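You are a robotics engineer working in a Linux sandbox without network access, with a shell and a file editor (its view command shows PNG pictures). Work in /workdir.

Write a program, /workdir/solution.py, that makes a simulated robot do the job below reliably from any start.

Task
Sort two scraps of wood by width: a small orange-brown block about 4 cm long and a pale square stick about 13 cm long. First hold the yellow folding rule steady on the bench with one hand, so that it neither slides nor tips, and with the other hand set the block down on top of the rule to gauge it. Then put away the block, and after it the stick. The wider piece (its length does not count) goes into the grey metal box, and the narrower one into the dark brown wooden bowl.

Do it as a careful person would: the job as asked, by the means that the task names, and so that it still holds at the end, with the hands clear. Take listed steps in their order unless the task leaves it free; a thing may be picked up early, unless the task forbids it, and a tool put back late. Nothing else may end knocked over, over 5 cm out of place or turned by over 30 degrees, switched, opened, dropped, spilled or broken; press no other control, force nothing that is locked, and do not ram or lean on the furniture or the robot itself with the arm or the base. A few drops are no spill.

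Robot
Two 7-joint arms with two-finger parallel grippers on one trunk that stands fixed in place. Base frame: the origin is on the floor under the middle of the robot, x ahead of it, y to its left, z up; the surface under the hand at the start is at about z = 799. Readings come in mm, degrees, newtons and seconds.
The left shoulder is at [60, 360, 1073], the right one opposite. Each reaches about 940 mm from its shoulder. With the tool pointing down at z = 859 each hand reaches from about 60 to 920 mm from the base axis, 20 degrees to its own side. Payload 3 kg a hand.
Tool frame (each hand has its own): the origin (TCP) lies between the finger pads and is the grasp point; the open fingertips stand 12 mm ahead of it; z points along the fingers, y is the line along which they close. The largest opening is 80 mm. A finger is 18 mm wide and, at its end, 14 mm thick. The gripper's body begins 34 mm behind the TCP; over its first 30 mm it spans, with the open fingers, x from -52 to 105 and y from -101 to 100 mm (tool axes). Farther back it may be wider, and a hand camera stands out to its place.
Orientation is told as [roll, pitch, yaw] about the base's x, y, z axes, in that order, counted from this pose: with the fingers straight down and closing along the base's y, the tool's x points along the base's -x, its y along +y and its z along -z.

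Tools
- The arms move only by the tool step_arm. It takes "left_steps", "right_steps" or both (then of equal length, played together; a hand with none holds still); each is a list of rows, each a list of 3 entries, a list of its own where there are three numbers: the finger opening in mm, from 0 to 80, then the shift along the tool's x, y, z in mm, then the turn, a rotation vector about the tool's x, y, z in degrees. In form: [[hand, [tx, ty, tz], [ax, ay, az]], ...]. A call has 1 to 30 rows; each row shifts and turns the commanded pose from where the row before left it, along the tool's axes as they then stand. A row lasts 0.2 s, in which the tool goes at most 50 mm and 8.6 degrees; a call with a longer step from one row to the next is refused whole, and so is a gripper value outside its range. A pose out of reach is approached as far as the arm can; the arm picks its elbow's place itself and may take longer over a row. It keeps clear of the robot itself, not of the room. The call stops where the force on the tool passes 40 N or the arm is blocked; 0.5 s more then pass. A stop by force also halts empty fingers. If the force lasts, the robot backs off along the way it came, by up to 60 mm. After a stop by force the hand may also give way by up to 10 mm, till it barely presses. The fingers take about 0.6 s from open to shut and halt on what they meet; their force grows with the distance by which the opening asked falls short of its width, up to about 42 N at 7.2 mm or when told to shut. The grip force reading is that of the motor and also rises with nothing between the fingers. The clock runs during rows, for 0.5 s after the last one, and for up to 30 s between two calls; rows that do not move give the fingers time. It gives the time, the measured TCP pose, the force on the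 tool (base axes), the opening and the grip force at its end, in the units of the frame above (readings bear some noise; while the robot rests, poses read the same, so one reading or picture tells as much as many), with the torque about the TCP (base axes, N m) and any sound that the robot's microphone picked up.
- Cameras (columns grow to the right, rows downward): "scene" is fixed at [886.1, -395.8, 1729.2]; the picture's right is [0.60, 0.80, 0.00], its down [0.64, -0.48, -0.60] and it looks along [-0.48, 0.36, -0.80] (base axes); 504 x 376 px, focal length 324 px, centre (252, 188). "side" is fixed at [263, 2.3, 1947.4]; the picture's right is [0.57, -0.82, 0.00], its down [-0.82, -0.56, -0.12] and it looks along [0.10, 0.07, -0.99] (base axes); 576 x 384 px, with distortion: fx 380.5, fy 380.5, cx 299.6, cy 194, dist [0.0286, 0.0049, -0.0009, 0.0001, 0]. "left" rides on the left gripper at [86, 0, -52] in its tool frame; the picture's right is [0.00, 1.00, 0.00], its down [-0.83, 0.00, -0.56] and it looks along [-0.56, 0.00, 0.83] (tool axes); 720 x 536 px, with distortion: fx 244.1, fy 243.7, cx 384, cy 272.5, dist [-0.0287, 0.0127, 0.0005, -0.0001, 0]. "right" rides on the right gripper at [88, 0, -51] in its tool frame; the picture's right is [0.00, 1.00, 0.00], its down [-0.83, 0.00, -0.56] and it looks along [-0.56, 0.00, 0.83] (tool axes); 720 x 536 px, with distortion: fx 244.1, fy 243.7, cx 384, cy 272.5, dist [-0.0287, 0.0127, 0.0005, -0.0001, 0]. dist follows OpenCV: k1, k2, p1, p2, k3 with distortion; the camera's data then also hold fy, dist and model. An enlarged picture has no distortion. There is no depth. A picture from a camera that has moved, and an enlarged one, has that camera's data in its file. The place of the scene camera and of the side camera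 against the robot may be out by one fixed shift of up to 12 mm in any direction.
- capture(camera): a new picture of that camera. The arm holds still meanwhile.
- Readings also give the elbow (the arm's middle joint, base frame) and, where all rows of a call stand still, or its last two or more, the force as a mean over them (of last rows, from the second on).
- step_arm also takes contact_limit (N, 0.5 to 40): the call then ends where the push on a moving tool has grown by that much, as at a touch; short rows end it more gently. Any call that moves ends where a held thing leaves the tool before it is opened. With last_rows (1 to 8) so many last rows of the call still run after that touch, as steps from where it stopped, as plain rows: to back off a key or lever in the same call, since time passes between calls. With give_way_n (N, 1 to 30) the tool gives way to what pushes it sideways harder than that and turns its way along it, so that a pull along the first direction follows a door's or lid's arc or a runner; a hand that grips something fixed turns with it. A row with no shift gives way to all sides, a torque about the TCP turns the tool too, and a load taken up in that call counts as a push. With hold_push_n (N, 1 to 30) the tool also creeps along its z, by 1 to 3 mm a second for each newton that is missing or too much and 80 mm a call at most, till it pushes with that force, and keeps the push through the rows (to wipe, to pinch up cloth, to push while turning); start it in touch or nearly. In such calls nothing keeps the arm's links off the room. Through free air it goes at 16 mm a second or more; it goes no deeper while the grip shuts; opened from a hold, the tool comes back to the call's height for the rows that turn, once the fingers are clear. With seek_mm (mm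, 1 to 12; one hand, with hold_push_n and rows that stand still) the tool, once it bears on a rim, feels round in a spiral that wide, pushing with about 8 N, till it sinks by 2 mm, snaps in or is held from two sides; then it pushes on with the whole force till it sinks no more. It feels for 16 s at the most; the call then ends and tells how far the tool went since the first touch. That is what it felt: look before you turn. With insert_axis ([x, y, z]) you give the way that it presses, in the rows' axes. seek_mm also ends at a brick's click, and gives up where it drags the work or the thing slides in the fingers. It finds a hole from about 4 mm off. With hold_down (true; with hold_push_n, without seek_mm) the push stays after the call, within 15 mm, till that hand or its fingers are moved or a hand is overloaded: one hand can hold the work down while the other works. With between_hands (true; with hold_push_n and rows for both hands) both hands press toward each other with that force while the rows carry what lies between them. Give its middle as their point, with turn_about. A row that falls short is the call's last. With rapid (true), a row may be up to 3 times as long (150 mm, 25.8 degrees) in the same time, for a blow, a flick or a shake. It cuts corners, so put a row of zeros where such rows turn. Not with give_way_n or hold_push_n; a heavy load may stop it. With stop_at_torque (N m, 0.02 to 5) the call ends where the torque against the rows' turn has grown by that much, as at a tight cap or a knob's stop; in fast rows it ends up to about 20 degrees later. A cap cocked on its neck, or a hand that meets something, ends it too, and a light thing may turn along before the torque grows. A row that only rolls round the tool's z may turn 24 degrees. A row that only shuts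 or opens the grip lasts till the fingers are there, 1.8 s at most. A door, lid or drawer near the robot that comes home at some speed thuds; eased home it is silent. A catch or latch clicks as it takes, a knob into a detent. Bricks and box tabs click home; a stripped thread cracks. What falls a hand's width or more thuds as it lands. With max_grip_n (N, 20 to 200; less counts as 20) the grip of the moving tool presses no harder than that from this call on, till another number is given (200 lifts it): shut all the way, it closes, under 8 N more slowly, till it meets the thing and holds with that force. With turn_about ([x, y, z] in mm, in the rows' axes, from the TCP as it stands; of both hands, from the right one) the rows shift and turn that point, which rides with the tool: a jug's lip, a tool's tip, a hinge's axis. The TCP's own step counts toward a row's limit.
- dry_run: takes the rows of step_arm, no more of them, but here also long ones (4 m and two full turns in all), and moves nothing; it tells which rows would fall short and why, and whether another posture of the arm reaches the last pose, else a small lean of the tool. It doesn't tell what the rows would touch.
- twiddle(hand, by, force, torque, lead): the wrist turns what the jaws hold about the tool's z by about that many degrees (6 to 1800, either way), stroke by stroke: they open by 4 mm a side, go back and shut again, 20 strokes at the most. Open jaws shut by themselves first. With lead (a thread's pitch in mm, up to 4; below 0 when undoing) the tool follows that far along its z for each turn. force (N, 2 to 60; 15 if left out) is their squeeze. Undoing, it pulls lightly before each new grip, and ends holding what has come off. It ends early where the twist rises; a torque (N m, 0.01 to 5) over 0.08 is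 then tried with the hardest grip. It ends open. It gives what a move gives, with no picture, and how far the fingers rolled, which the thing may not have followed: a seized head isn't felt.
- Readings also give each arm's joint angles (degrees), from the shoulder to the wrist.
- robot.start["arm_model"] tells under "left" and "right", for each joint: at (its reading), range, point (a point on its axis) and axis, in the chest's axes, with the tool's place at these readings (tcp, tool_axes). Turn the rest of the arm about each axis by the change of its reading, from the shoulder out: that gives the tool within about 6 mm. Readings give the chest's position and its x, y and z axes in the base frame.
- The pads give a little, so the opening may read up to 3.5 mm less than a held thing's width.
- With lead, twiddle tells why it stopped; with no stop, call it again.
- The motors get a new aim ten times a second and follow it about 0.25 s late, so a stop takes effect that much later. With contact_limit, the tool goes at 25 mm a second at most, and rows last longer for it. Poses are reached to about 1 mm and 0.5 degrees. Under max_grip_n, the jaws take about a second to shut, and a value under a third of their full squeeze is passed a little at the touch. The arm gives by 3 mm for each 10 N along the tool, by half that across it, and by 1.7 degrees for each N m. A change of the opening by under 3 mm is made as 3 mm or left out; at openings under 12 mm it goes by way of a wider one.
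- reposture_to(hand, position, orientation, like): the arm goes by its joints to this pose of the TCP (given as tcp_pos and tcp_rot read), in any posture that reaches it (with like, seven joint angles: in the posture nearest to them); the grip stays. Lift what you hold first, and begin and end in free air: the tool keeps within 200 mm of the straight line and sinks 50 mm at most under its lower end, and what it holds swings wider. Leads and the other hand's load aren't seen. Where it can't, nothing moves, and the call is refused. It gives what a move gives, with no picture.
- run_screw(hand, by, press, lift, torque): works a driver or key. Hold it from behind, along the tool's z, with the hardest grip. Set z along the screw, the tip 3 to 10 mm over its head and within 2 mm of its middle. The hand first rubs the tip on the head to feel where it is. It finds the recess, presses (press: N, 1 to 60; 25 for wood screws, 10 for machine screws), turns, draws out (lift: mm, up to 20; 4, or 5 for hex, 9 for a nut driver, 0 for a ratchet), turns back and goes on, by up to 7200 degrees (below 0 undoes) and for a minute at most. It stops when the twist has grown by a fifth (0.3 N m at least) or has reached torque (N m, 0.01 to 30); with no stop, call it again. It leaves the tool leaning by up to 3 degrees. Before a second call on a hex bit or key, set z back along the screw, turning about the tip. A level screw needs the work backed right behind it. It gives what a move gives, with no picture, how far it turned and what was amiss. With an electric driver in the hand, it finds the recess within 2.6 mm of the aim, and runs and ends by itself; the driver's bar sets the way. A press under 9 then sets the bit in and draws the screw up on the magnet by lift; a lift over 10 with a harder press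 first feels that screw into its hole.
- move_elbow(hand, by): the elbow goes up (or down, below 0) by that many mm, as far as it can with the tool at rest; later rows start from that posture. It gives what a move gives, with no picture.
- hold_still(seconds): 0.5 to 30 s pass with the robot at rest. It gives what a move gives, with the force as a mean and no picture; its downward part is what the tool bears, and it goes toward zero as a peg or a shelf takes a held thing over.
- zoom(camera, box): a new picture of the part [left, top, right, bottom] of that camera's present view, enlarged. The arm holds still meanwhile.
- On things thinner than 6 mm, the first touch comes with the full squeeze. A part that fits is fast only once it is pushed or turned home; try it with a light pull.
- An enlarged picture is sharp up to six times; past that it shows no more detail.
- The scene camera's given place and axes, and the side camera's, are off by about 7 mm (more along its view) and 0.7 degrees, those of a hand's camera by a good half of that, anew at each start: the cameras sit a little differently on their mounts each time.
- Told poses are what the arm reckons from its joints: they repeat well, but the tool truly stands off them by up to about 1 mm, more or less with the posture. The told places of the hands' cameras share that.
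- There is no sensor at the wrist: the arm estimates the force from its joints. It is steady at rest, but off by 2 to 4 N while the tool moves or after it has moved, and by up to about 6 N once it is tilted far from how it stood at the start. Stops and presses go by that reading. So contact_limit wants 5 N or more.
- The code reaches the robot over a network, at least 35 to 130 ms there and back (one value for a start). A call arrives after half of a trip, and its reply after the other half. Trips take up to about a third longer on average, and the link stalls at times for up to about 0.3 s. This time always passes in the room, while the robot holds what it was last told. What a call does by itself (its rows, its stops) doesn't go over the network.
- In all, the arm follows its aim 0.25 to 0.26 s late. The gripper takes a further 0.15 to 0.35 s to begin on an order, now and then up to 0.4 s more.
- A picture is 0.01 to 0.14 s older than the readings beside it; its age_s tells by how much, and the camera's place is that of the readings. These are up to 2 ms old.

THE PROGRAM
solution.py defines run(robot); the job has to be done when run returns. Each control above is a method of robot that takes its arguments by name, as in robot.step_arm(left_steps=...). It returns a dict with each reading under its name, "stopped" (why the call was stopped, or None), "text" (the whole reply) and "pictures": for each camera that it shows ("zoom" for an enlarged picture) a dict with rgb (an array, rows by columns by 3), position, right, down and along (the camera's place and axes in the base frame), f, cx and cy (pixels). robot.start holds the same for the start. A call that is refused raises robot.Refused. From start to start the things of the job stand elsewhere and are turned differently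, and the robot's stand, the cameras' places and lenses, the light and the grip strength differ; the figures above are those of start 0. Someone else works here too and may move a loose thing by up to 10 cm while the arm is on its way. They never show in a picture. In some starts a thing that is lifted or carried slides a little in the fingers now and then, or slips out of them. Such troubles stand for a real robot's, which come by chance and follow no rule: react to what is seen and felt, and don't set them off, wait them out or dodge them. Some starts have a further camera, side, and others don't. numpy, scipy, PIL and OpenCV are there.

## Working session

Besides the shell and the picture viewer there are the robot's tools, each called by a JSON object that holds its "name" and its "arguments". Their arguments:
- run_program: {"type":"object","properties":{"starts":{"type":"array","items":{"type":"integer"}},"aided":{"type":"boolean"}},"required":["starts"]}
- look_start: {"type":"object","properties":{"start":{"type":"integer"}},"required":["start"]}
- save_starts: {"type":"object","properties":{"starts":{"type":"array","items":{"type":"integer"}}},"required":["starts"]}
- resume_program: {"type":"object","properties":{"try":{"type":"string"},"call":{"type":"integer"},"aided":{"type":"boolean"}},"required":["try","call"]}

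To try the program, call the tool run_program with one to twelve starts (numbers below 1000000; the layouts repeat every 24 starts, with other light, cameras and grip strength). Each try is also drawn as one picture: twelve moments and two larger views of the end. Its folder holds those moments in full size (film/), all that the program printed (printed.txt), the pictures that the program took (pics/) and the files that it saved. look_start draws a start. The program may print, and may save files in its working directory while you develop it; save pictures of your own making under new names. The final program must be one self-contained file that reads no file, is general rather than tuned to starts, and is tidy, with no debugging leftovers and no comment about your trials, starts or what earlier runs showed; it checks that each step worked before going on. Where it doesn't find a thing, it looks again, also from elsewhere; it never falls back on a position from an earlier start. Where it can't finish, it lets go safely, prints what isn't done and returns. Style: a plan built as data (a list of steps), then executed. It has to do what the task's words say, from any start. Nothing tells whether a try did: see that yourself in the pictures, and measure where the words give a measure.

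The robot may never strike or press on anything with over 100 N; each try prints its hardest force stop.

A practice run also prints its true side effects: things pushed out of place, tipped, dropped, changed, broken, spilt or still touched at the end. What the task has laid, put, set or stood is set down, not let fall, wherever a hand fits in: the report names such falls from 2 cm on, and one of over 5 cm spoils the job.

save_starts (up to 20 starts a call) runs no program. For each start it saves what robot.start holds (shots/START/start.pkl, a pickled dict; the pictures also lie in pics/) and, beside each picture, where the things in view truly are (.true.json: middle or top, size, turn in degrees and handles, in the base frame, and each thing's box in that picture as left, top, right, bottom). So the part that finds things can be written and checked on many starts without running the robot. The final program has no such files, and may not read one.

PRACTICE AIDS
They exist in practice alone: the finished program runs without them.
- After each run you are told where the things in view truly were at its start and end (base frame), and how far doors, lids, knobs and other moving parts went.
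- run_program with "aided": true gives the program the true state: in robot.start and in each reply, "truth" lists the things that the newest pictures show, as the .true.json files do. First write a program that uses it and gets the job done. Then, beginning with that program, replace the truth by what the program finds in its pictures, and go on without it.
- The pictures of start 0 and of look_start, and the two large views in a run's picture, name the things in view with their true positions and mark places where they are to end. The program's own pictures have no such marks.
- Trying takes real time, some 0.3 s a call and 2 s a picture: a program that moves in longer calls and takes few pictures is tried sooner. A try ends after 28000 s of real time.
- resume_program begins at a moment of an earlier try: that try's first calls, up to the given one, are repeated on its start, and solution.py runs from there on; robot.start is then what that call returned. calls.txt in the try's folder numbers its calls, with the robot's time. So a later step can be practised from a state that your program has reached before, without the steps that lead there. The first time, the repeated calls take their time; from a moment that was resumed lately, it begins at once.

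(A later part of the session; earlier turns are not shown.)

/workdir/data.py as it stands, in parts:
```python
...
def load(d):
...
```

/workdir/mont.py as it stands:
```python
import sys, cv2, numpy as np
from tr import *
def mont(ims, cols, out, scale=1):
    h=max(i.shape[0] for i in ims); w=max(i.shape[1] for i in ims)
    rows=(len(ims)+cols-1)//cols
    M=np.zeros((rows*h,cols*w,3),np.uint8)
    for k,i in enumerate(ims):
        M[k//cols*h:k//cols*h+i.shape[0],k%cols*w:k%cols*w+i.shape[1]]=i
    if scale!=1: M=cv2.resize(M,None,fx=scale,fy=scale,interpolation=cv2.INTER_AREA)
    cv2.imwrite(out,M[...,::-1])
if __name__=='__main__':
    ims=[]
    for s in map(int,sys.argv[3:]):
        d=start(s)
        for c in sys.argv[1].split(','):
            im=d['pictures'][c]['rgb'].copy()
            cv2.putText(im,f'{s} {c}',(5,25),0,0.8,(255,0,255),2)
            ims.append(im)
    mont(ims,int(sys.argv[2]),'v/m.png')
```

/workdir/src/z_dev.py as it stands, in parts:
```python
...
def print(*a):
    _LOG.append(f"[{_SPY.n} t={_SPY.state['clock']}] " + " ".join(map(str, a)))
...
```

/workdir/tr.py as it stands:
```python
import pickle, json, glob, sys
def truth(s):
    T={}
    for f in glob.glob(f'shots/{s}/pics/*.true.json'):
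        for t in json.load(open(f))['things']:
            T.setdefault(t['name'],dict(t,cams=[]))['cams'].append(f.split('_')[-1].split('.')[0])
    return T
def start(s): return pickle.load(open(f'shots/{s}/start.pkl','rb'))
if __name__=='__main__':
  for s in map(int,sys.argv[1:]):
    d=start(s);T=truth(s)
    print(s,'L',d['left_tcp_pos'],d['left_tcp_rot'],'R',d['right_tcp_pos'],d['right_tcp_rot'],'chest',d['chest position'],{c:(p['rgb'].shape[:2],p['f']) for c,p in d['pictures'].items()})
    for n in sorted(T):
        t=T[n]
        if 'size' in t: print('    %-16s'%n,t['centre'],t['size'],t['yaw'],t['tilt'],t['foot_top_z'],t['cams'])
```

{"name": "run_program", "arguments": {"starts": [37,38,39,42], "aided": true}}

```text
start 37: the program ran to its end; ended at 276 s after 252 calls; force stops 0; side effects: none; picture: runs/024_start37/film.png
truly, at the start (base frame, mm): folding rule middle [369.0, -45.0, 817.0], turned 107.0 degrees; wood offcut middle [612.0, 95.0, 812.0], turned 2.0 degrees; offcut tray middle [560.0, 257.0, 830.0], turned -19.0 degrees; ash pen blank middle [672.0, -189.0, 810.0], turned -24.0 degrees; walnut bowl middle [432.0, -301.0, 831.0], turned -173.0 degrees; meter power button middle [639.0, -448.0, 823.0], slid to -0.0 (shut 0.0, open 2.0); skew scraper middle [753.0, 199.0, 818.0], turned 82.0 degrees; moisture meter middle [680.0, -452.0, 811.0], turned -6.0 degrees; felt buffer middle [769.0, -315.0, 824.0], turned -96.0 degrees; dovetail scraper middle [813.0, 154.0, 818.0], turned 85.0 degrees; banjo lock lever middle [914.0, 355.0, 939.0], turned to -0.0 degrees (shut 0.0, open 70.0); oil bottle cap middle [868.0, -380.0, 954.0], turned -96.0 degrees
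truly, at the end (base frame, mm): folding rule middle [370.0, -44.0, 817.0], turned 107.0 degrees; wood offcut middle [563.0, 256.0, 816.0], turned 71.0 degrees; offcut tray middle [560.0, 257.0, 830.0], turned -19.0 degrees; ash pen blank middle [432.0, -300.0, 842.0], turned 1.0 degrees; walnut bowl middle [432.0, -301.0, 831.0], turned -173.0 degrees; meter power button middle [639.0, -448.0, 823.0], slid to -0.0 (shut 0.0, open 2.0); moisture meter middle [680.0, -452.0, 811.0], turned -6.0 degrees; paint brush middle [511.0, -692.0, 807.0], turned -94.0 degrees; oak bowl middle [687.0, -588.0, 829.0], turned -96.0 degrees; wax tin lid middle [582.0, -739.0, 832.0], turned -96.0 degrees; wax tin middle [582.0, -739.0, 817.0], turned -96.0 degrees
truly, parts that move: meter power button slides from 0 (shut) to 2 (open) mm: -0 at the start, -0 to -0 on the way, -0 at the end; banjo lock lever turns from 0 (shut) to 70 (open) degrees: -0 at the start, -0 to -0 on the way, -0 at the end; tailstock lock lever turns from 0 (shut) to 80 (open) degrees: -0 at the start, -0 to -0 on the way, -0 at the end; tailstock slides from 0 (shut) to 380 (open) mm: 0 at the start, 0 to 0 on the way, 0 at the end; tailstock handwheel turns from 0 (shut) to 9000 (open) degrees: 0 at the start, 0 to 0 on the way, 0 at the end; tailstock quill slides from 0 (shut) to 75 (open) mm: 0 at the start, 0 to 0 on the way, 0 at the end; cherry faceplate screw turns from 0 (shut) to 180 (open) degrees: 0 at the start, 0 to 0 on the way, 0 at the end

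start 38: the program ran to its end; ended at 317 s after 247 calls; force stops 0; side effects: none; picture: runs/024_start38/film.png
truly, at the start (base frame, mm): folding rule middle [376.0, 246.0, 811.0], turned -167.0 degrees; wood offcut middle [547.0, 89.0, 806.0], turned -132.0 degrees; offcut tray middle [526.0, 437.0, 824.0], turned -97.0 degrees; ash pen blank middle [607.0, -185.0, 804.0], turned -3.0 degrees; walnut bowl middle [403.0, -313.0, 825.0], turned 126.0 degrees; oil bottle cap middle [910.0, -264.0, 948.0], turned -88.0 degrees; felt buffer middle [804.0, -212.0, 818.0], turned -88.0 degrees; tailstock lock lever middle [919.0, 5.0, 1023.0], turned to -0.0 degrees (shut 0.0, open 80.0); meter power button middle [691.0, -360.0, 817.0], slid to -0.0 (shut 0.0, open 2.0); moisture meter middle [732.0, -359.0, 805.0], turned 2.0 degrees; finishing oil bottle middle [910.0, -264.0, 873.0], turned -88.0 degrees; tailstock handwheel middle [1014.0, -59.0, 1174.0], turned to 0.0 degrees (shut 0.0, open 9000.0); skew scraper middle [722.0, 296.0, 812.0], turned 90.0 degrees; oil cup middle [873.0, -350.0, 817.0], turned -88.0 degrees; banjo lock lever middle [863.0, 471.0, 933.0], turned to -0.0 degrees (shut 0.0, open 70.0); pencil middle [822.0, 29.0, 798.0], turned 88.0 degrees
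truly, at the end (base frame, mm): folding rule middle [375.0, 248.0, 811.0], turned -167.0 degrees; wood offcut middle [525.0, 437.0, 810.0], turned 174.0 degrees; offcut tray middle [526.0, 437.0, 824.0], turned -97.0 degrees; ash pen blank middle [403.0, -313.0, 836.0], turned 17.0 degrees; walnut bowl middle [403.0, -313.0, 825.0], turned 126.0 degrees; paint brush middle [595.0, -618.0, 801.0], turned -86.0 degrees; meter power button middle [691.0, -360.0, 817.0], slid to -0.0 (shut 0.0, open 2.0); moisture meter middle [732.0, -359.0, 805.0], turned 2.0 degrees; wax tin lid middle [671.0, -656.0, 826.0], turned -88.0 degrees; skew scraper middle [722.0, 296.0, 812.0], turned 90.0 degrees; oak bowl middle [757.0, -493.0, 823.0], turned -88.0 degrees; wax tin middle [671.0, -656.0, 811.0], turned -88.0 degrees
truly, parts that move: tailstock lock lever turns from 0 (shut) to 80 (open) degrees: -0 at the start, -0 to -0 on the way, -0 at the end; meter power button slides from 0 (shut) to 2 (open) mm: -0 at the start, -0 to -0 on the way, -0 at the end; tailstock handwheel turns from 0 (shut) to 9000 (open) degrees: 0 at the start, 0 to 0 on the way, 0 at the end; banjo lock lever turns from 0 (shut) to 70 (open) degrees: -0 at the start, -0 to -0 on the way, -0 at the end; main switch turns from 0 (shut) to 90 (open) degrees: 90 at the start, 90 to 90 on the way, 90 at the end; speed dial turns from 0 (shut) to 270 (open) degrees: 60 at the start, 60 to 60 on the way, 60 at the end; tool rest lock handle turns from 0 (shut) to 50 (open) degrees: -0 at the start, -0 to -0 on the way, -0 at the end; cherry faceplate screw turns from 0 (shut) to 180 (open) degrees: 0 at the start, 0 to 0 on the way, 0 at the end

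start 39: the program ran to its end; ended at 332 s after 270 calls; force stops 0; side effects: none; picture: runs/024_start39/film.png
truly, at the start (base frame, mm): folding rule middle [493.0, -6.0, 819.0], turned 150.0 degrees; wood offcut middle [677.0, 88.0, 814.0], turned 164.0 degrees; offcut tray middle [449.0, 227.0, 832.0], turned 75.0 degrees; ash pen blank middle [631.0, -396.0, 812.0], turned 84.0 degrees; walnut bowl middle [492.0, -445.0, 833.0], turned 0.0 degrees; meter power button middle [747.0, -332.0, 825.0], slid to -0.0 (shut 0.0, open 2.0); skew scraper middle [738.0, 325.0, 820.0], turned 93.0 degrees; moisture meter middle [788.0, -328.0, 813.0], turned 5.0 degrees; dovetail scraper middle [806.0, 292.0, 820.0], turned 96.0 degrees; oak bowl middle [821.0, -461.0, 831.0], turned -85.0 degrees; paint brush middle [667.0, -595.0, 809.0], turned -83.0 degrees; wax tin lid middle [746.0, -628.0, 834.0], turned -85.0 degrees; tailstock lock lever middle [952.0, 47.0, 1032.0], turned to -0.0 degrees (shut 0.0, open 80.0); wax tin middle [746.0, -628.0, 819.0], turned -85.0 degrees; pencil middle [854.0, 64.0, 806.0], turned 91.0 degrees; oil bottle cap middle [960.0, -222.0, 956.0], turned -85.0 degrees
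truly, at the end (base frame, mm): folding rule middle [493.0, -6.0, 819.0], turned 150.0 degrees; wood offcut middle [449.0, 227.0, 818.0], turned 165.0 degrees; offcut tray middle [449.0, 227.0, 832.0], turned 75.0 degrees; ash pen blank middle [490.0, -445.0, 844.0], turned 166.0 degrees; walnut bowl middle [493.0, -445.0, 833.0], turned 0.0 degrees; paint brush middle [667.0, -595.0, 809.0], turned -83.0 degrees; meter power button middle [747.0, -332.0, 825.0], slid to -0.0 (shut 0.0, open 2.0); skew scraper middle [738.0, 325.0, 820.0], turned 93.0 degrees
truly, parts that move: meter power button slides from 0 (shut) to 2 (open) mm: -0 at the start, -0 to -0 on the way, -0 at the end; tailstock lock lever turns from 0 (shut) to 80 (open) degrees: -0 at the start, -0 to -0 on the way, -0 at the end; tailstock slides from 0 (shut) to 380 (open) mm: 0 at the start, 0 to 0 on the way, 0 at the end; tailstock quill slides from 0 (shut) to 75 (open) mm: 0 at the start, 0 to 0 on the way, 0 at the end; banjo lock lever turns from 0 (shut) to 70 (open) degrees: -0 at the start, -0 to -0 on the way, -0 at the end; grinder switch turns from 0 (shut) to 44 (open) degrees: -0 at the start, -0 to -0 on the way, -0 at the end

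start 42: the program ran to its end; ended at 229 s after 191 calls; force stops 0; side effects: none; picture: runs/024_start42/film.png
truly, at the start (base frame, mm): folding rule middle [378.0, 73.0, 815.0], turned -7.0 degrees; wood offcut middle [576.0, 304.0, 810.0], turned 52.0 degrees; offcut tray middle [449.0, 479.0, 828.0], turned 158.0 degrees; ash pen blank middle [572.0, -213.0, 808.0], turned 148.0 degrees; walnut bowl middle [414.0, -541.0, 829.0], turned 128.0 degrees; meter power button middle [673.0, -350.0, 821.0], slid to -0.0 (shut 0.0, open 2.0); moisture meter middle [714.0, -350.0, 809.0], turned 0.0 degrees; felt buffer middle [789.0, -205.0, 822.0], turned -90.0 degrees; oil bottle cap middle [894.0, -259.0, 952.0], turned -90.0 degrees; skew scraper middle [718.0, 305.0, 816.0], turned 88.0 degrees; tailstock lock lever middle [909.0, 10.0, 1028.0], turned to -0.0 degrees (shut 0.0, open 80.0)
truly, at the end (base frame, mm): folding rule middle [378.0, 73.0, 815.0], turned -7.0 degrees; wood offcut middle [450.0, 479.0, 814.0], turned -22.0 degrees; offcut tray middle [449.0, 479.0, 828.0], turned 158.0 degrees; ash pen blank middle [413.0, -542.0, 840.0], turned 151.0 degrees; walnut bowl middle [414.0, -541.0, 829.0], turned 128.0 degrees; paint brush middle [572.0, -606.0, 805.0], turned -88.0 degrees; meter power button middle [673.0, -350.0, 821.0], slid to -0.0 (shut 0.0, open 2.0); wax tin lid middle [647.0, -646.0, 830.0], turned -90.0 degrees; moisture meter middle [714.0, -350.0, 809.0], turned 0.0 degrees; oak bowl middle [736.0, -485.0, 827.0], turned -90.0 degrees; wax tin middle [647.0, -646.0, 815.0], turned -90.0 degrees; skew scraper middle [718.0, 305.0, 816.0], turned 88.0 degrees
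truly, parts that move: meter power button slides from 0 (shut) to 2 (open) mm: -0 at the start, -0 to -0 on the way, -0 at the end; tailstock lock lever turns from 0 (shut) to 80 (open) degrees: -0 at the start, -0 to -0 on the way, -0 at the end; banjo lock lever turns from 0 (shut) to 70 (open) degrees: -0 at the start, -0 to -0 on the way, -0 at the end; main switch turns from 0 (shut) to 90 (open) degrees: 90 at the start, 90 to 90 on the way, 90 at the end
```

```bash
cd /workdir && python sm.py 'runs/024*' | grep -v "stances\|MOVED stick" | cut -c1-170
```

```text
024_start37 bench 801.0(223) 801.0(628) 800 ev 0.80 1.51 1.10 1.48 1.15 252 t=276.4 DONE dryfail 0
      [13 t=21.6]    SHOVE Error-free block [-91. -19.] late
      [23 t=30.7] Could not pick up the block: the block is no longer under the hand.
      [37 t=46.8]   follow stick True err [ 1.6 -3.3] yaw 0.0 top 1.0 q 1.30 seen 0.90
      [37 t=46.8]   grasps 29 (20.1, [611.8, 96.0, 825.3, 0.0, 0.0, -88.1], 11.7)
      [56 t=73]    SHOVE Error-free rule [-54.  40.] late
      [68 t=84] Could not hold the rule steady: the rule is no longer under the hand.
      [136 t=173.7]    SHOVE Error-free box [-17.  59.] late
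      [144 t=177.8] Could not put the block into the box: the box is no longer under the hand.
      [178 t=209.8]    SHOVE Error-free stick [-42. -75.] late
      [186 t=216.9] Could not pick up the stick: the stick is no longer under the hand.
      [215 t=247.3]    SHOVE Error-free bowl [ 71. -14.] late
      [221 t=249.4] Could not put the stick into the bowl: the bowl is no longer under the hand.
024_start38 bench 794.2(507) 793.6(518) 794 ev 0.76 2.15 0.98 1.15 1.16 247 t=316.9 DONE dryfail 6
      [13 t=23.1]    SHOVE Error-free block [-14.  96.] late
      [23 t=34] Could not pick up the block: the block is no longer under the hand.
      [60 t=76] Could not hold the rule steady: could not find the box.
      [65 t=87.7]    text right hand out of reach, approached as far as the arm can: row 2 (row 2: the arm would meet the other arm; short by 13.0 mm and 0.0 degrees)
      [74 t=108.9]    SHOVE Error-free rule [44. 38.] late
      [86 t=123.4] Could not hold the rule steady: the rule is no longer under the hand.
      [154 t=234.8]    SHOVE Error-free box [-33.  42.] late
      [162 t=239] Could not put the block into the box: the box is no longer under the hand.
      [196 t=270.7]    SHOVE Error-free stick [ 20. -40.] 
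      [220 t=293.8]    SHOVE Error-free bowl [12. 70.] 
024_start39 bench 802.2(441) 801.9(545) 802 ev 1.14 1.42 0.81 1.42 1.11 270 t=332.4 DONE dryfail 9
      [13 t=22.9]    SHOVE Error-free block [-13.  40.] late
      [22 t=32.8] Could not pick up the block: the block is no longer under the hand.
      [56 t=78.6]    SHOVE Error-free rule [-0. 63.] late
      [70 t=93.8] Could not hold the rule steady: the rule is no longer under the hand.
      [91 t=128.8] Could not hold the rule steady: could not find the box.
      [151 t=220.4]    SHOVE Error-free box [-88.  46.] late
      [159 t=225.2] Could not put the block into the box: the box is no longer under the hand.
      [192 t=256]    SHOVE Error-free stick [ 36. -31.] late
      [201 t=267] Could not pick up the stick: the stick is no longer under the hand.
      [215 t=284.5]   grasps 6 (23.2, [636.4, -348.9, 819.1, 0.0, 0.0, -96.4], 15.0)
      [230 t=303.1]    SHOVE Error-free bowl [-76. -24.] late
      [238 t=307.1] Could not put the stick into the bowl: the bowl is no longer under the hand.
      slides block@94/137.3s [0. 0. 4.] tilt1 block@142/206.6s [1. 0. 2.] tilt1 block@169/233.8s [ 0. -0.  6.] tilt2 stick@250/315.0s [1. 0. 3.] tilt4
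024_start42 bench 798.4(306) 798.3(762) 798 ev 1.12 1.10 1.06 0.87 0.65 191 t=229.1 DONE dryfail 1
      [13 t=22.1]    SHOVE Error-free block [-85.  26.] 
      [21 t=29.6]   grasps 31 (13.9, [569.4, 295.2, 817.4, 0.0, 0.0, 52.0], 17.0)
      [36 t=51.6]    SHOVE Error-free rule [ 42. -41.] 
      [96 t=133.5]    SHOVE Error-free box [42.  7.] 
      [127 t=164.2]    SHOVE Error-free stick [-55. -49.] late
      [137 t=174.5] Could not pick up the stick: the stick is no longer under the hand.
      [168 t=208.8]    SHOVE Error-free bowl [-37. -18.] 
      slides block@107/141.8s [-0. -0.  3.] tilt0 stick@167/208.8s [ 0. -0.  2.] tilt1
```

```bash
cd /workdir && awk -F'[][ ]' '$2>=48 && $2<=74' runs/024_start38/dev.txt | cut -c1-190; echo; awk -F'[][ ]' '$2>=70 && $2<=100' runs/024_start39/dev.txt | cut -c1-150; python - <<'E'
import data
for d,a,b in(('runs/024_start38',48,62),('runs/024_start39',76,92)):
    print([(r['name'],r['n']) for r in data.load(d) if a<=r['n']<=b])
E
```

```text
[48 t=65.0] OK pick_up left block {'block': ([547.0, 89.0, 826.0], -132.0, 0)}
[48 t=65.0]   stances 74 (47.8, [305.0, 228.0, 826.0, 0.0, -30.0, 13.0], [452.0, 263.0, 847.0, 0.0, 0.0, -167.0])
[54 t=76.0]   confirm rule True err [ 2.  -0.2] yaw 0.3 top -0.1 q 1.30 seen 1.00
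[54 t=76.0]   follow rule True err [ 2.  -0.2] yaw 0.3 top -0.1 q 1.30 seen 1.00
[54 t=76.0]   follow box False err [1.6 1.6] yaw 0.7 top -0.1 q 0.97 seen 0.58
[55 t=76.0]    text right hand would fall short: row 3, 4, 5, 6 (row 3: the arm would meet the other arm; short by 49.0 mm and 9.0 degrees; no clear posture reaches the last pose from here)
[56 t=76.0]    text right hand would fall short: row 3, 4, 5, 6 (row 3: the arm would meet the other arm; short by 89.0 mm and 12.0 degrees; no clear posture reaches the last pose from here)
[57 t=76.0]    text right hand would fall short: row 3, 4, 5, 6 (row 3: the arm would meet the other arm; short by 116.0 mm and 13.0 degrees; no clear posture reaches the last pose from here
[58 t=76.0]    text right hand would fall short: row 3, 4, 5, 6 (row 3: the arm would meet the other arm; short by 40.0 mm and 6.0 degrees; no clear posture reaches the last pose from here; 
[59 t=76.0]    text right hand would fall short: row 4, 5, 6 (row 4: the arm would meet the other arm; short by 104.0 mm and 29.0 degrees; no clear posture reaches the last pose from here)
[60 t=76.0]    text right hand would fall short: row 3, 4, 5, 6 (row 3: the arm would meet the other arm; short by 94.0 mm and 16.0 degrees; no clear posture reaches the last pose from here)
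[60 t=76.0] Could not hold the rule steady: could not find the box.
[65 t=87.7]    text right hand out of reach, approached as far as the arm can: row 2 (row 2: the arm would meet the other arm; short by 13.0 mm and 0.0 degrees)
[67 t=93.9] OK recover {}
[67 t=93.9] OK pick_up left block {'block': ([421.0, 430.0, 887.0], 20.0, 0)}
[67 t=93.9]   stances 75 (20.1, [285.0, 224.0, 826.0, 0.0, -30.0, 13.0], [455.0, 265.0, 847.0, 0.0, 0.0, -167.0])
[74 t=108.9]   confirm rule True err [ 2.3 -0.2] yaw 0.3 top -0.1 q 1.19 seen 1.00
[74 t=108.9]   follow rule True err [ 2.3 -0.2] yaw 0.3 top -0.1 q 1.19 seen 1.00
[74 t=108.9]   follow box False err [1.6 1.6] yaw 0.7 top -0.1 q 0.89 seen 0.54
[74 t=108.9]    SHOVE Error-free rule [44. 38.] late
[74 t=108.9]   stances 60 (34.5, [330.0, 262.0, 826.0, 0.0, -30.0, 13.0], [500.0, 302.0, 847.0, 0.0, 0.0, -77.0])

[70 t=93.8]   confirm rule False err [ 34.3 -54.5] yaw 0.2 top 0.1 q -0.01 seen 0.00
[70 t=93.8] Could not hold the rule steady: the rule is no longer under the hand.
[77 t=112.4] OK recover {}
[77 t=112.4] OK pick_up left block {'block': ([420.0, 430.0, 895.0], -160.0, 0)}
[77 t=112.4]   stances 69 (22.4, [573.0, 11.0, 826.0, 0.0, -15.0, 150.0], [421.0, 97.0, 855.0, 0.0, 0.0, -120.0])
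[78 t=112.4]    text left hand would fall short: row 22, 23, 24, 25, 26 (row 22: the arm would meet the other arm; short by 38.0 mm and 5.0 degrees; a
[85 t=128.8]   follow rule True err [ 2.9 -0. ] yaw 0.7 top 0.1 q 1.20 seen 1.00
[85 t=128.8]   confirm box False err [-3.6 -5.7] yaw 0.5 top 0.1 q 1.05 seen 0.65
[85 t=128.8]   follow box False err [-3.6 -5.7] yaw 0.5 top 0.1 q 1.05 seen 0.65
[86 t=128.8]    text right hand would fall short: row 4, 5, 6 (row 4: the arm would meet the other arm; short by 128.0 mm and 35.0 degrees; no clear p
[87 t=128.8]    text right hand would fall short: row 4, 5, 6 (row 4: the arm would meet the other arm; short by 84.0 mm and 31.0 degrees; no clear po
[88 t=128.8]    text right hand would fall short: row 3, 4, 5, 6 (row 3: the arm would meet the other arm; short by 8.0 mm and 2.0 degrees; no clear p
[89 t=128.8]    text right hand would fall short: row 4, 5, 6 (row 4: the arm would meet the other arm; short by 19.0 mm and 10.0 degrees; no clear po
[90 t=128.8]    text right hand would fall short: row 4, 5, 6 (row 4: the arm would meet the other arm; short by 74.0 mm and 21.0 degrees; no clear po
[91 t=128.8]    text right hand would fall short: row 3, 4, 5, 6 (row 3: the arm would meet the other arm; short by 18.0 mm and 3.0 degrees; no clear 
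[91 t=128.8] Could not hold the rule steady: could not find the box.
[98 t=148.6] OK recover {}
[98 t=148.6] OK pick_up left block {'block': ([420.0, 430.0, 890.0], -160.0, 1)}
[98 t=148.6]   stances 96 (9.7, [574.0, -51.0, 826.0, 0.0, -15.0, 151.0], [422.0, 34.0, 855.0, 0.0, 0.0, -29.0])
[('064_right', 54)]
[('102_right', 85)]
```

```bash
cd /workdir && python - <<'E'
import cv2
from mont import mont
mont([cv2.imread(f)[...,::-1].copy() for f in('runs/024_start38/pics/064_right.png','runs/024_start39/pics/102_right.png')],2,'v/m.png',0.9)
import pickle
for e in pickle.load(open('runs/024_start38/log.pkl','rb')):
    if 53<=e['n']<=67 and e['call']!='dry_run': s=e['state']; print(e['n'],e['call'],s['left_tcp_pos'],s['left_tcp_rot'][2],s['right_tcp_pos'],s['right_tcp_rot'])
E
```

```text
53 step_arm [461.9, 412.2, 893.9] -145.4 [270.4, 219.2, 885.9] [0.0, -29.9, 13.4]
54 capture [461.9, 412.2, 893.9] -145.4 [270.4, 219.2, 885.9] [0.0, -29.9, 13.4]
61 hold_still [461.8, 412.2, 893.9] -145.4 [270.3, 219.2, 886.0] [0.1, -29.9, 13.4]
63 step_arm [420.9, 429.7, 893.6] 16.1 [270.3, 219.2, 886.0] [0.1, -29.9, 13.4]
64 step_arm [420.2, 429.8, 893.6] 19.8 [270.3, 219.2, 886.0] [0.1, -29.9, 13.4]
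65 step_arm [420.2, 429.8, 893.6] 19.8 [265.1, 218.5, 895.2] [0.1, -29.9, 13.4]
67 step_arm [420.2, 429.8, 893.6] 19.8 [418.2, -429.9, 1085.9] [0.1, -0.3, -19.9]
```

View /workdir/v/m.png

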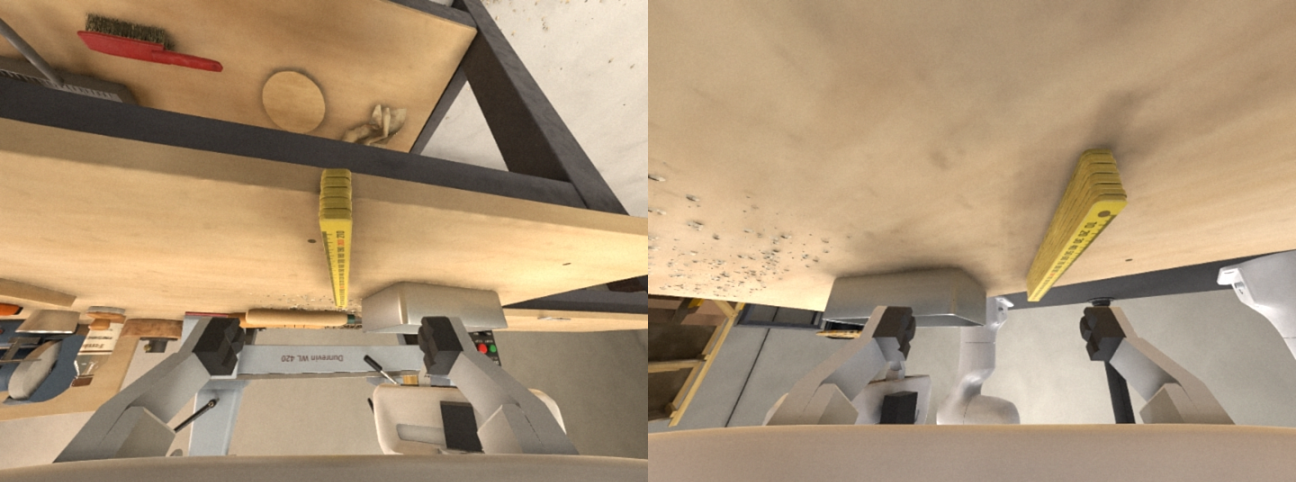

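```bash
cd /workdir && wc -l src/*.py && cat src/a_head.py src/b_motion.py
```

```text
  241 src/a_head.py
  131 src/b_motion.py
   15 src/c_truth.py
  190 src/c_view.py
  222 src/d_find.py
  182 src/d_job0.py
  107 src/e_eyes.py
  435 src/f_job.py
   30 src/x_exp.py
   23 src/y_drop.py
   22 src/y_shove.py
   76 src/z_dev.py
 1674 total
"""Gauge a wooden block on a folding rule, then sort block and stick by width.

Lengths are in mm and angles in degrees, in the base frame. A pose is the
vector [x, y, z, roll, pitch, yaw] of a hand's TCP. The job itself is the list
of steps that sorting_plan builds, near the end of the file.
"""
import contextlib
import functools
import itertools
from collections import namedtuple
from dataclasses import dataclass, replace

import cv2
import numpy as np
from scipy import ndimage
from scipy.optimize import least_squares
from scipy.spatial import KDTree
from scipy.spatial.distance import cdist
from scipy.spatial.transform import Rotation

HANDS = ("left", "right")
SIDE = {"left": 1.0, "right": -1.0}
OTHER = {"left": "right", "right": "left"}

# The robot.
FINGERS_DOWN = np.diag([-1.0, 1.0, -1.0])
SHOULDER = {hand: np.array([60.0, 360.0 * SIDE[hand], 1073.0]) for hand in HANDS}
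UPPER_ARM, FOREARM, WRIST_OFFSET, WRIST_TO_TCP = 327.0, 393.0, 88.0, 207.0
FOLDED_ARM = 213.0
FULL_OPENING = 80.0
TIP_AHEAD = 12.0
BODY_BEHIND = 34.0
SIGHT_LINE = np.linspace([25.0, 0.0, -3.0], [86.0, 0.0, -85.0], 20)
MAX_ROWS = 30

# The workplace: rough bench height, the stretch of it that is searched, and the
# rough length, width and height by which each thing is recognised.
BENCH_GUESS = 800.0
WORK_AREA = ((220.0, 880.0), (-720.0, 720.0))
SIZES = {
    "rule": (235.0, 17.0, 34.0),
    "block": (42.0, 28.0, 24.0),
    "stick": (130.0, 20.0, 20.0),
    "box": (200.0, 140.0, 60.0),
    "bowl": (167.0, 167.0, 62.0),
}
PIECES, VESSELS = ("block", "stick"), ("box", "bowl")
SHOVE = 100.0

# Rounds of poses from which the bench is looked over: x, y to the hand's own side,
# height over the bench and yaw to that side. Each round ends where the hands wait.
LOOKOUTS = (
    ((600, 210, 250, -15), (410, 200, 290, -15), (420, 430, 290, 20)),
    ((640, 370, 200, 10), (500, 190, 210, -35), (350, 310, 230, 0), (420, 430, 290, 20)),
)
OVERVIEW_LIMITS = ((300.0, -650.0), (720.0, 650.0))
OVERVIEW_OFFSETS = ((-60, 0), (60, 0), (40, 130), (40, -130), (-130, -110), (-130, 110))

# Heights over the bench: of the foot of a carried piece, and of an empty hand that
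# travels or looks for a thing. HOVER is counted from a grasp.
CARRY_HEIGHT, TRAVEL_HEIGHT, OVERVIEW_HEIGHT = 80.0, 100.0, 230.0
HOVER = 70.0

# How far down a piece the fingertips reach, and how far from its sides they come down.
GRIP_DEPTH = 17.0
FINGER_ROOM = 8.0
HOLDING_PUSH = 6.0
WORST_COST = 200.0


class StepFailed(Exception):
    """A step of the plan did not have the effect it should have."""


# --------------------------------------------------------------------------
# Geometry
# --------------------------------------------------------------------------

def heading(yaw):
    return np.array([np.cos(np.radians(yaw)), np.sin(np.radians(yaw))])


def distance(a, b):
    return np.linalg.norm(a - b)


def wrapped(angle, period=360.0):
    return (angle + period / 2) % period - period / 2


def tool_axes(pose):
    return Rotation.from_euler("xyz", pose[3:], degrees=True).as_matrix() @ FINGERS_DOWN


def from_tool(pose, points):
    return np.asarray(points) @ tool_axes(pose).T + pose[:3]


def shifted(pose, dx=0.0, dy=0.0, dz=0.0):
    return pose + [dx, dy, dz, 0, 0, 0]


def at_height(pose, z):
    return shifted(pose, dz=z - pose[2])


def drawn_back(pose, length):
    return shifted(pose, *(-length * tool_axes(pose)[:, 2]))


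def lattice(*axes):
    """All combinations of the given coordinates, one point a row."""
    return np.stack(np.meshgrid(*axes, indexing="ij"), -1).reshape(-1, len(axes))


def square(xy, reach):
    """The area round a point, as the spans of x and y."""
    return np.column_stack([xy - reach, xy + reach])


@dataclass(frozen=True)
class Thing:
    """An upright thing: middle in the plane, turn, size and height of its foot."""
    name: str
    xy: np.ndarray
    yaw: float
    size: tuple
    foot: float

    @property
    def top(self):
        return self.foot + self.size[2]

    @property
    def axes(self):
        return np.array([heading(self.yaw), heading(self.yaw + 90)])

    def _beyond(self, xy):
        local = (xy - self.xy) @ self.axes.T
        if self.name == "bowl":
            return np.linalg.norm(local, axis=-1) - self.size[0] / 2
        return (np.abs(local) - np.array(self.size[:2]) / 2).max(axis=-1)

    def covers(self, xy, margin=0.0):
        return self._beyond(xy) < margin

    def gap_to(self, points):
        """Distance of points from the thing; a vessel counts by its wall."""
        aside = self._beyond(points[:, :2])
        if self.name in VESSELS:
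            aside = np.abs(aside + 5) - 5
        return np.maximum(aside, points[:, 2] - self.top)


@dataclass(frozen=True)
class Load:
    """A piece in a hand: its middle and size in tool axes, and the pose at which it was taken."""
    name: str
    middle: np.ndarray
    size: np.ndarray
    origin: np.ndarray

    @classmethod
    def of(cls, piece, pose):
        middle = ([*piece.xy, (piece.foot + piece.top) / 2] - pose[:3]) @ tool_axes(pose)
        lengthwise = abs(wrapped(piece.yaw - pose[5], 180)) < 45
        return cls(piece.name, middle * [1, 0, 1], np.take(piece.size, [0, 1, 2] if lengthwise else [1, 0, 2]), pose)

    @property
    def below(self):
        return self.middle[2] + self.size[2] / 2

    def corners(self, margin):
        return self.middle + lattice([-1, 1], [-1, 1], [-1, 1]) * (self.size / 2 + margin)

    def placed(self, pose):
        """The piece as it stands when the hand opens at a pose."""
        x, y, height = self.size
        return Thing(self.name, from_tool(pose, self.middle)[:2], pose[5] + 90 * (y > x),
                     (max(x, y), min(x, y), height), pose[2] - self.below)


def rest_height(piece, support):
    """How high over the bench a piece lies on the rule or amid a vessel; a long one bridges the bowl."""
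    span, _, height = SIZES[support]
    return {"rule": height, "box": 4.0, "bowl": 4.0 + height * (SIZES[piece][0] / span) ** 3}[support]


@functools.cache
def hand_points(opening):
    """Points on the fingers and under gripper and camera, and on their way in, in tool axes."""
    body = lattice(np.linspace(-20, 20, 6), np.linspace(-102, 102, 27), [-BODY_BEHIND])
    fitting = lattice(np.linspace(-52, -28, 4), np.linspace(-18, 18, 5), [-40])
    camera = lattice(np.linspace(76, 112, 5), np.linspace(-46, 46, 11), [-40])
    fingers = [lattice([-10, 0, 10], side * (opening / 2 + np.linspace(0, thickness, 3)), [z])
               for side in (-1, 1) for z, thickness in ((TIP_AHEAD, 14), (-4, 15), (-13, 21), (-22, 26))]
    points = np.vstack([body, fitting, camera, *fingers])
    return np.vstack([points, points - [0, 0, 25]])


def arm_bearing(hand, xy):
    dx, dy = xy - SHOULDER[hand][:2]
    return np.degrees(np.arctan2(dy, dx))


def hand_pose(hand, xy, z, yaw, pitch=0.0, roll=0.0):
    """A pose whose yaw is unwrapped round the middle of that wrist's range."""
    middle = arm_bearing(hand, np.asarray(xy)) - 45 * SIDE[hand]
    return np.array([*xy, z, roll, pitch, middle + wrapped(yaw - middle)])


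def wrist_strain(hand, pose):
    """0 for a straight wrist, 1 near the end of its turn."""
    turn = SIDE[hand] * (pose[5] - arm_bearing(hand, pose[:2]))
    return turn / 105 if turn > 0 else -turn / 180


def wrist_place(hand, pose):
    outward = np.append(heading(arm_bearing(hand, pose[:2])), 0)
    return from_tool(pose, [0, 0, -WRIST_TO_TCP]) - WRIST_OFFSET * outward


def reach_to_spare(hand, pose):
    """Roughly how far an arm is from being fully stretched or fully folded."""
    span = distance(wrist_place(hand, pose), SHOULDER[hand])
    return min(span - FOLDED_ARM, UPPER_ARM + FOREARM - span)


def arm_line(hand, pose):
    """Points along the middle of an arm with its elbow up."""
    shoulder, wrist = SHOULDER[hand], wrist_place(hand, pose)
    span = distance(wrist, shoulder)
    along = (wrist - shoulder) / span
    up = np.array([0, 0, 1]) - along[2] * along
    reach = (span ** 2 + UPPER_ARM ** 2 - FOREARM ** 2) / (2 * span)
    rise = np.sqrt(max(UPPER_ARM ** 2 - reach ** 2, 0))
    elbow = shoulder + reach * along + rise * up / np.linalg.norm(up)
    joints = [*from_tool(pose, [[0, 0, -110], [0, 0, -WRIST_TO_TCP]]), wrist, elbow]
    return np.vstack([np.linspace(a, b, 10) for a, b in zip(joints, joints[1:])])


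# --------------------------------------------------------------------------
# Motion
# --------------------------------------------------------------------------

def rows_along(poses, opening):
    """The rows of step_arm that lead from each pose to the next."""
    rows = []
    for here, there in zip(poses, poses[1:]):
        axes = tool_axes(here)
        turn = Rotation.from_matrix(axes.T @ tool_axes(there)).as_rotvec(degrees=True)
        rows.append([float(opening), (axes.T @ (there[:3] - here[:3])).tolist(), turn.tolist()])
    return rows


def eased(waypoints, stride):
    """Poses at most a stride apart through the waypoints, slowing down at each."""
    poses = [waypoints[0]]
    for here, there in zip(waypoints, waypoints[1:]):
        change = there - here
        rows = max(np.linalg.norm(change[:3]) / stride, np.abs(change[3:]).sum() / 8.0)
        if rows > 0.005:
            count = int(np.ceil(rows * np.pi / 2))
            shares = (1 - np.cos(np.pi * np.arange(1, count + 1) / count)) / 2
            poses += [here + share * change for share in shares]
    return poses


class Arms:
    """Moves the hands by poses and keeps the newest readings."""

    def __init__(self, robot):
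        self.robot = robot
        self.readings = robot.start
        self.opening = {hand: FULL_OPENING for hand in HANDS}
        self.loads = {hand: None for hand in HANDS}

    def pose(self, hand):
        x, y, z = self.readings[f"{hand}_tcp_pos"]
        roll, pitch, yaw = self.readings[f"{hand}_tcp_rot"]
        return hand_pose(hand, (x, y), z, yaw, pitch, roll)

    def width(self, hand):
        return self.readings[f"{hand}_width"]

    def has_load(self, hand):
        return self.loads[hand] is not None and abs(self.width(hand) - self.loads[hand].size[1]) < 7

    def check_load(self, hand):
        if self.loads[hand] and not self.has_load(hand):
            raise StepFailed(f"the {self.loads[hand].name} slipped out of the fingers")

    def _rows(self, paths):
        length = max(len(path) for path in paths.values())
        return {f"{hand}_steps": rows_along(path + path[-1:] * (length - len(path)), self.opening[hand])
                for hand, path in paths.items()}

    def _play(self, paths, **options):
        """Runs the paths; gives the reason if they were cut short."""
        rows = self._rows(paths)
        for first in range(0, max(map(len, rows.values())), MAX_ROWS):
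            part = {key: value[first:first + MAX_ROWS] for key, value in rows.items()}
            try:
                self.readings = self.robot.step_arm(**part, **options)
            except self.robot.Refused as refusal:
                raise StepFailed(f"a move was refused: {refusal}") from refusal
            for hand in HANDS:
                self.check_load(hand)
            if self.readings["stopped"]:
                return self.readings["stopped"]
        return None

    def can_follow(self, legs):
        """Whether the legs, each a hand and its next pose, can be run one after another."""
        paths = {hand: [self.pose(hand)] for hand, _ in legs}
        for mover, pose in legs:
            for hand, path in paths.items():
                path.extend(np.linspace(path[-1], pose if hand == mover else path[-1], 3)[1:])
        try:
            return "fall short" not in self.robot.dry_run(**self._rows(paths))["text"]
        except self.robot.Refused:
            return False

    def move(self, routes, stride=45.0):
        """Takes each hand through its waypoints, in free air."""
        paths = {hand: eased([self.pose(hand), *route], stride) + route[-1:]
                 for hand, route in routes.items()}
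        stopped = self._play(paths)
        if stopped:
            raise StepFailed(f"a move was stopped: {stopped}")
        for hand, route in routes.items():
            if np.linalg.norm((self.pose(hand) - route[-1])[:3]) > 8:
                raise StepFailed(f"the {hand} hand fell short of its goal")

    def settle(self, hand, pose):
        """Takes out what is left between a hand and a pose close by."""
        for _ in range(2):
            if np.abs(self.pose(hand) - pose).max() > 0.4:
                self.move({hand: [pose]}, stride=10.0)

    def feel(self, hand, pose, stride, limit=6.0):
        """Goes slowly straight toward a pose; tells whether it was stopped on the way."""
        here = self.pose(hand)
        count = max(1, int(np.ceil(np.linalg.norm((pose - here)[:3]) / stride)))
        return bool(self._play({hand: list(np.linspace(here, pose, count + 1))}, contact_limit=limit))

    def lower(self, hand, pose, early, late):
        """Lowers a load until it bears on something, most gently from so far above a pose to so far below.

        Tells whether it does bear.
        """
        touched = (self.feel(hand, shifted(pose, dz=early), stride=4.0)
                   or self.feel(hand, shifted(pose, dz=-late), stride=0.8, limit=5.0))
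        self.rest(0.5)
        self.check_load(hand)
        return touched

    def hold_down(self, hand, push):
        """Presses straight down, and keeps on until that hand is moved."""
        down = -tool_axes(self.pose(hand))[2]
        self._play({hand: [self.pose(hand)] * 6}, hold_push_n=push, hold_down=True, insert_axis=down.tolist())

    def rest(self, seconds):
        self.readings = self.robot.hold_still(seconds=seconds)

    def grip(self, hand, opening):
        """Drives the fingers to an opening; gives the width they stand at."""
        self.opening[hand] = float(np.clip(opening, 0, FULL_OPENING))
        self._play({hand: [self.pose(hand)] * 3})
        return self.width(hand)
```

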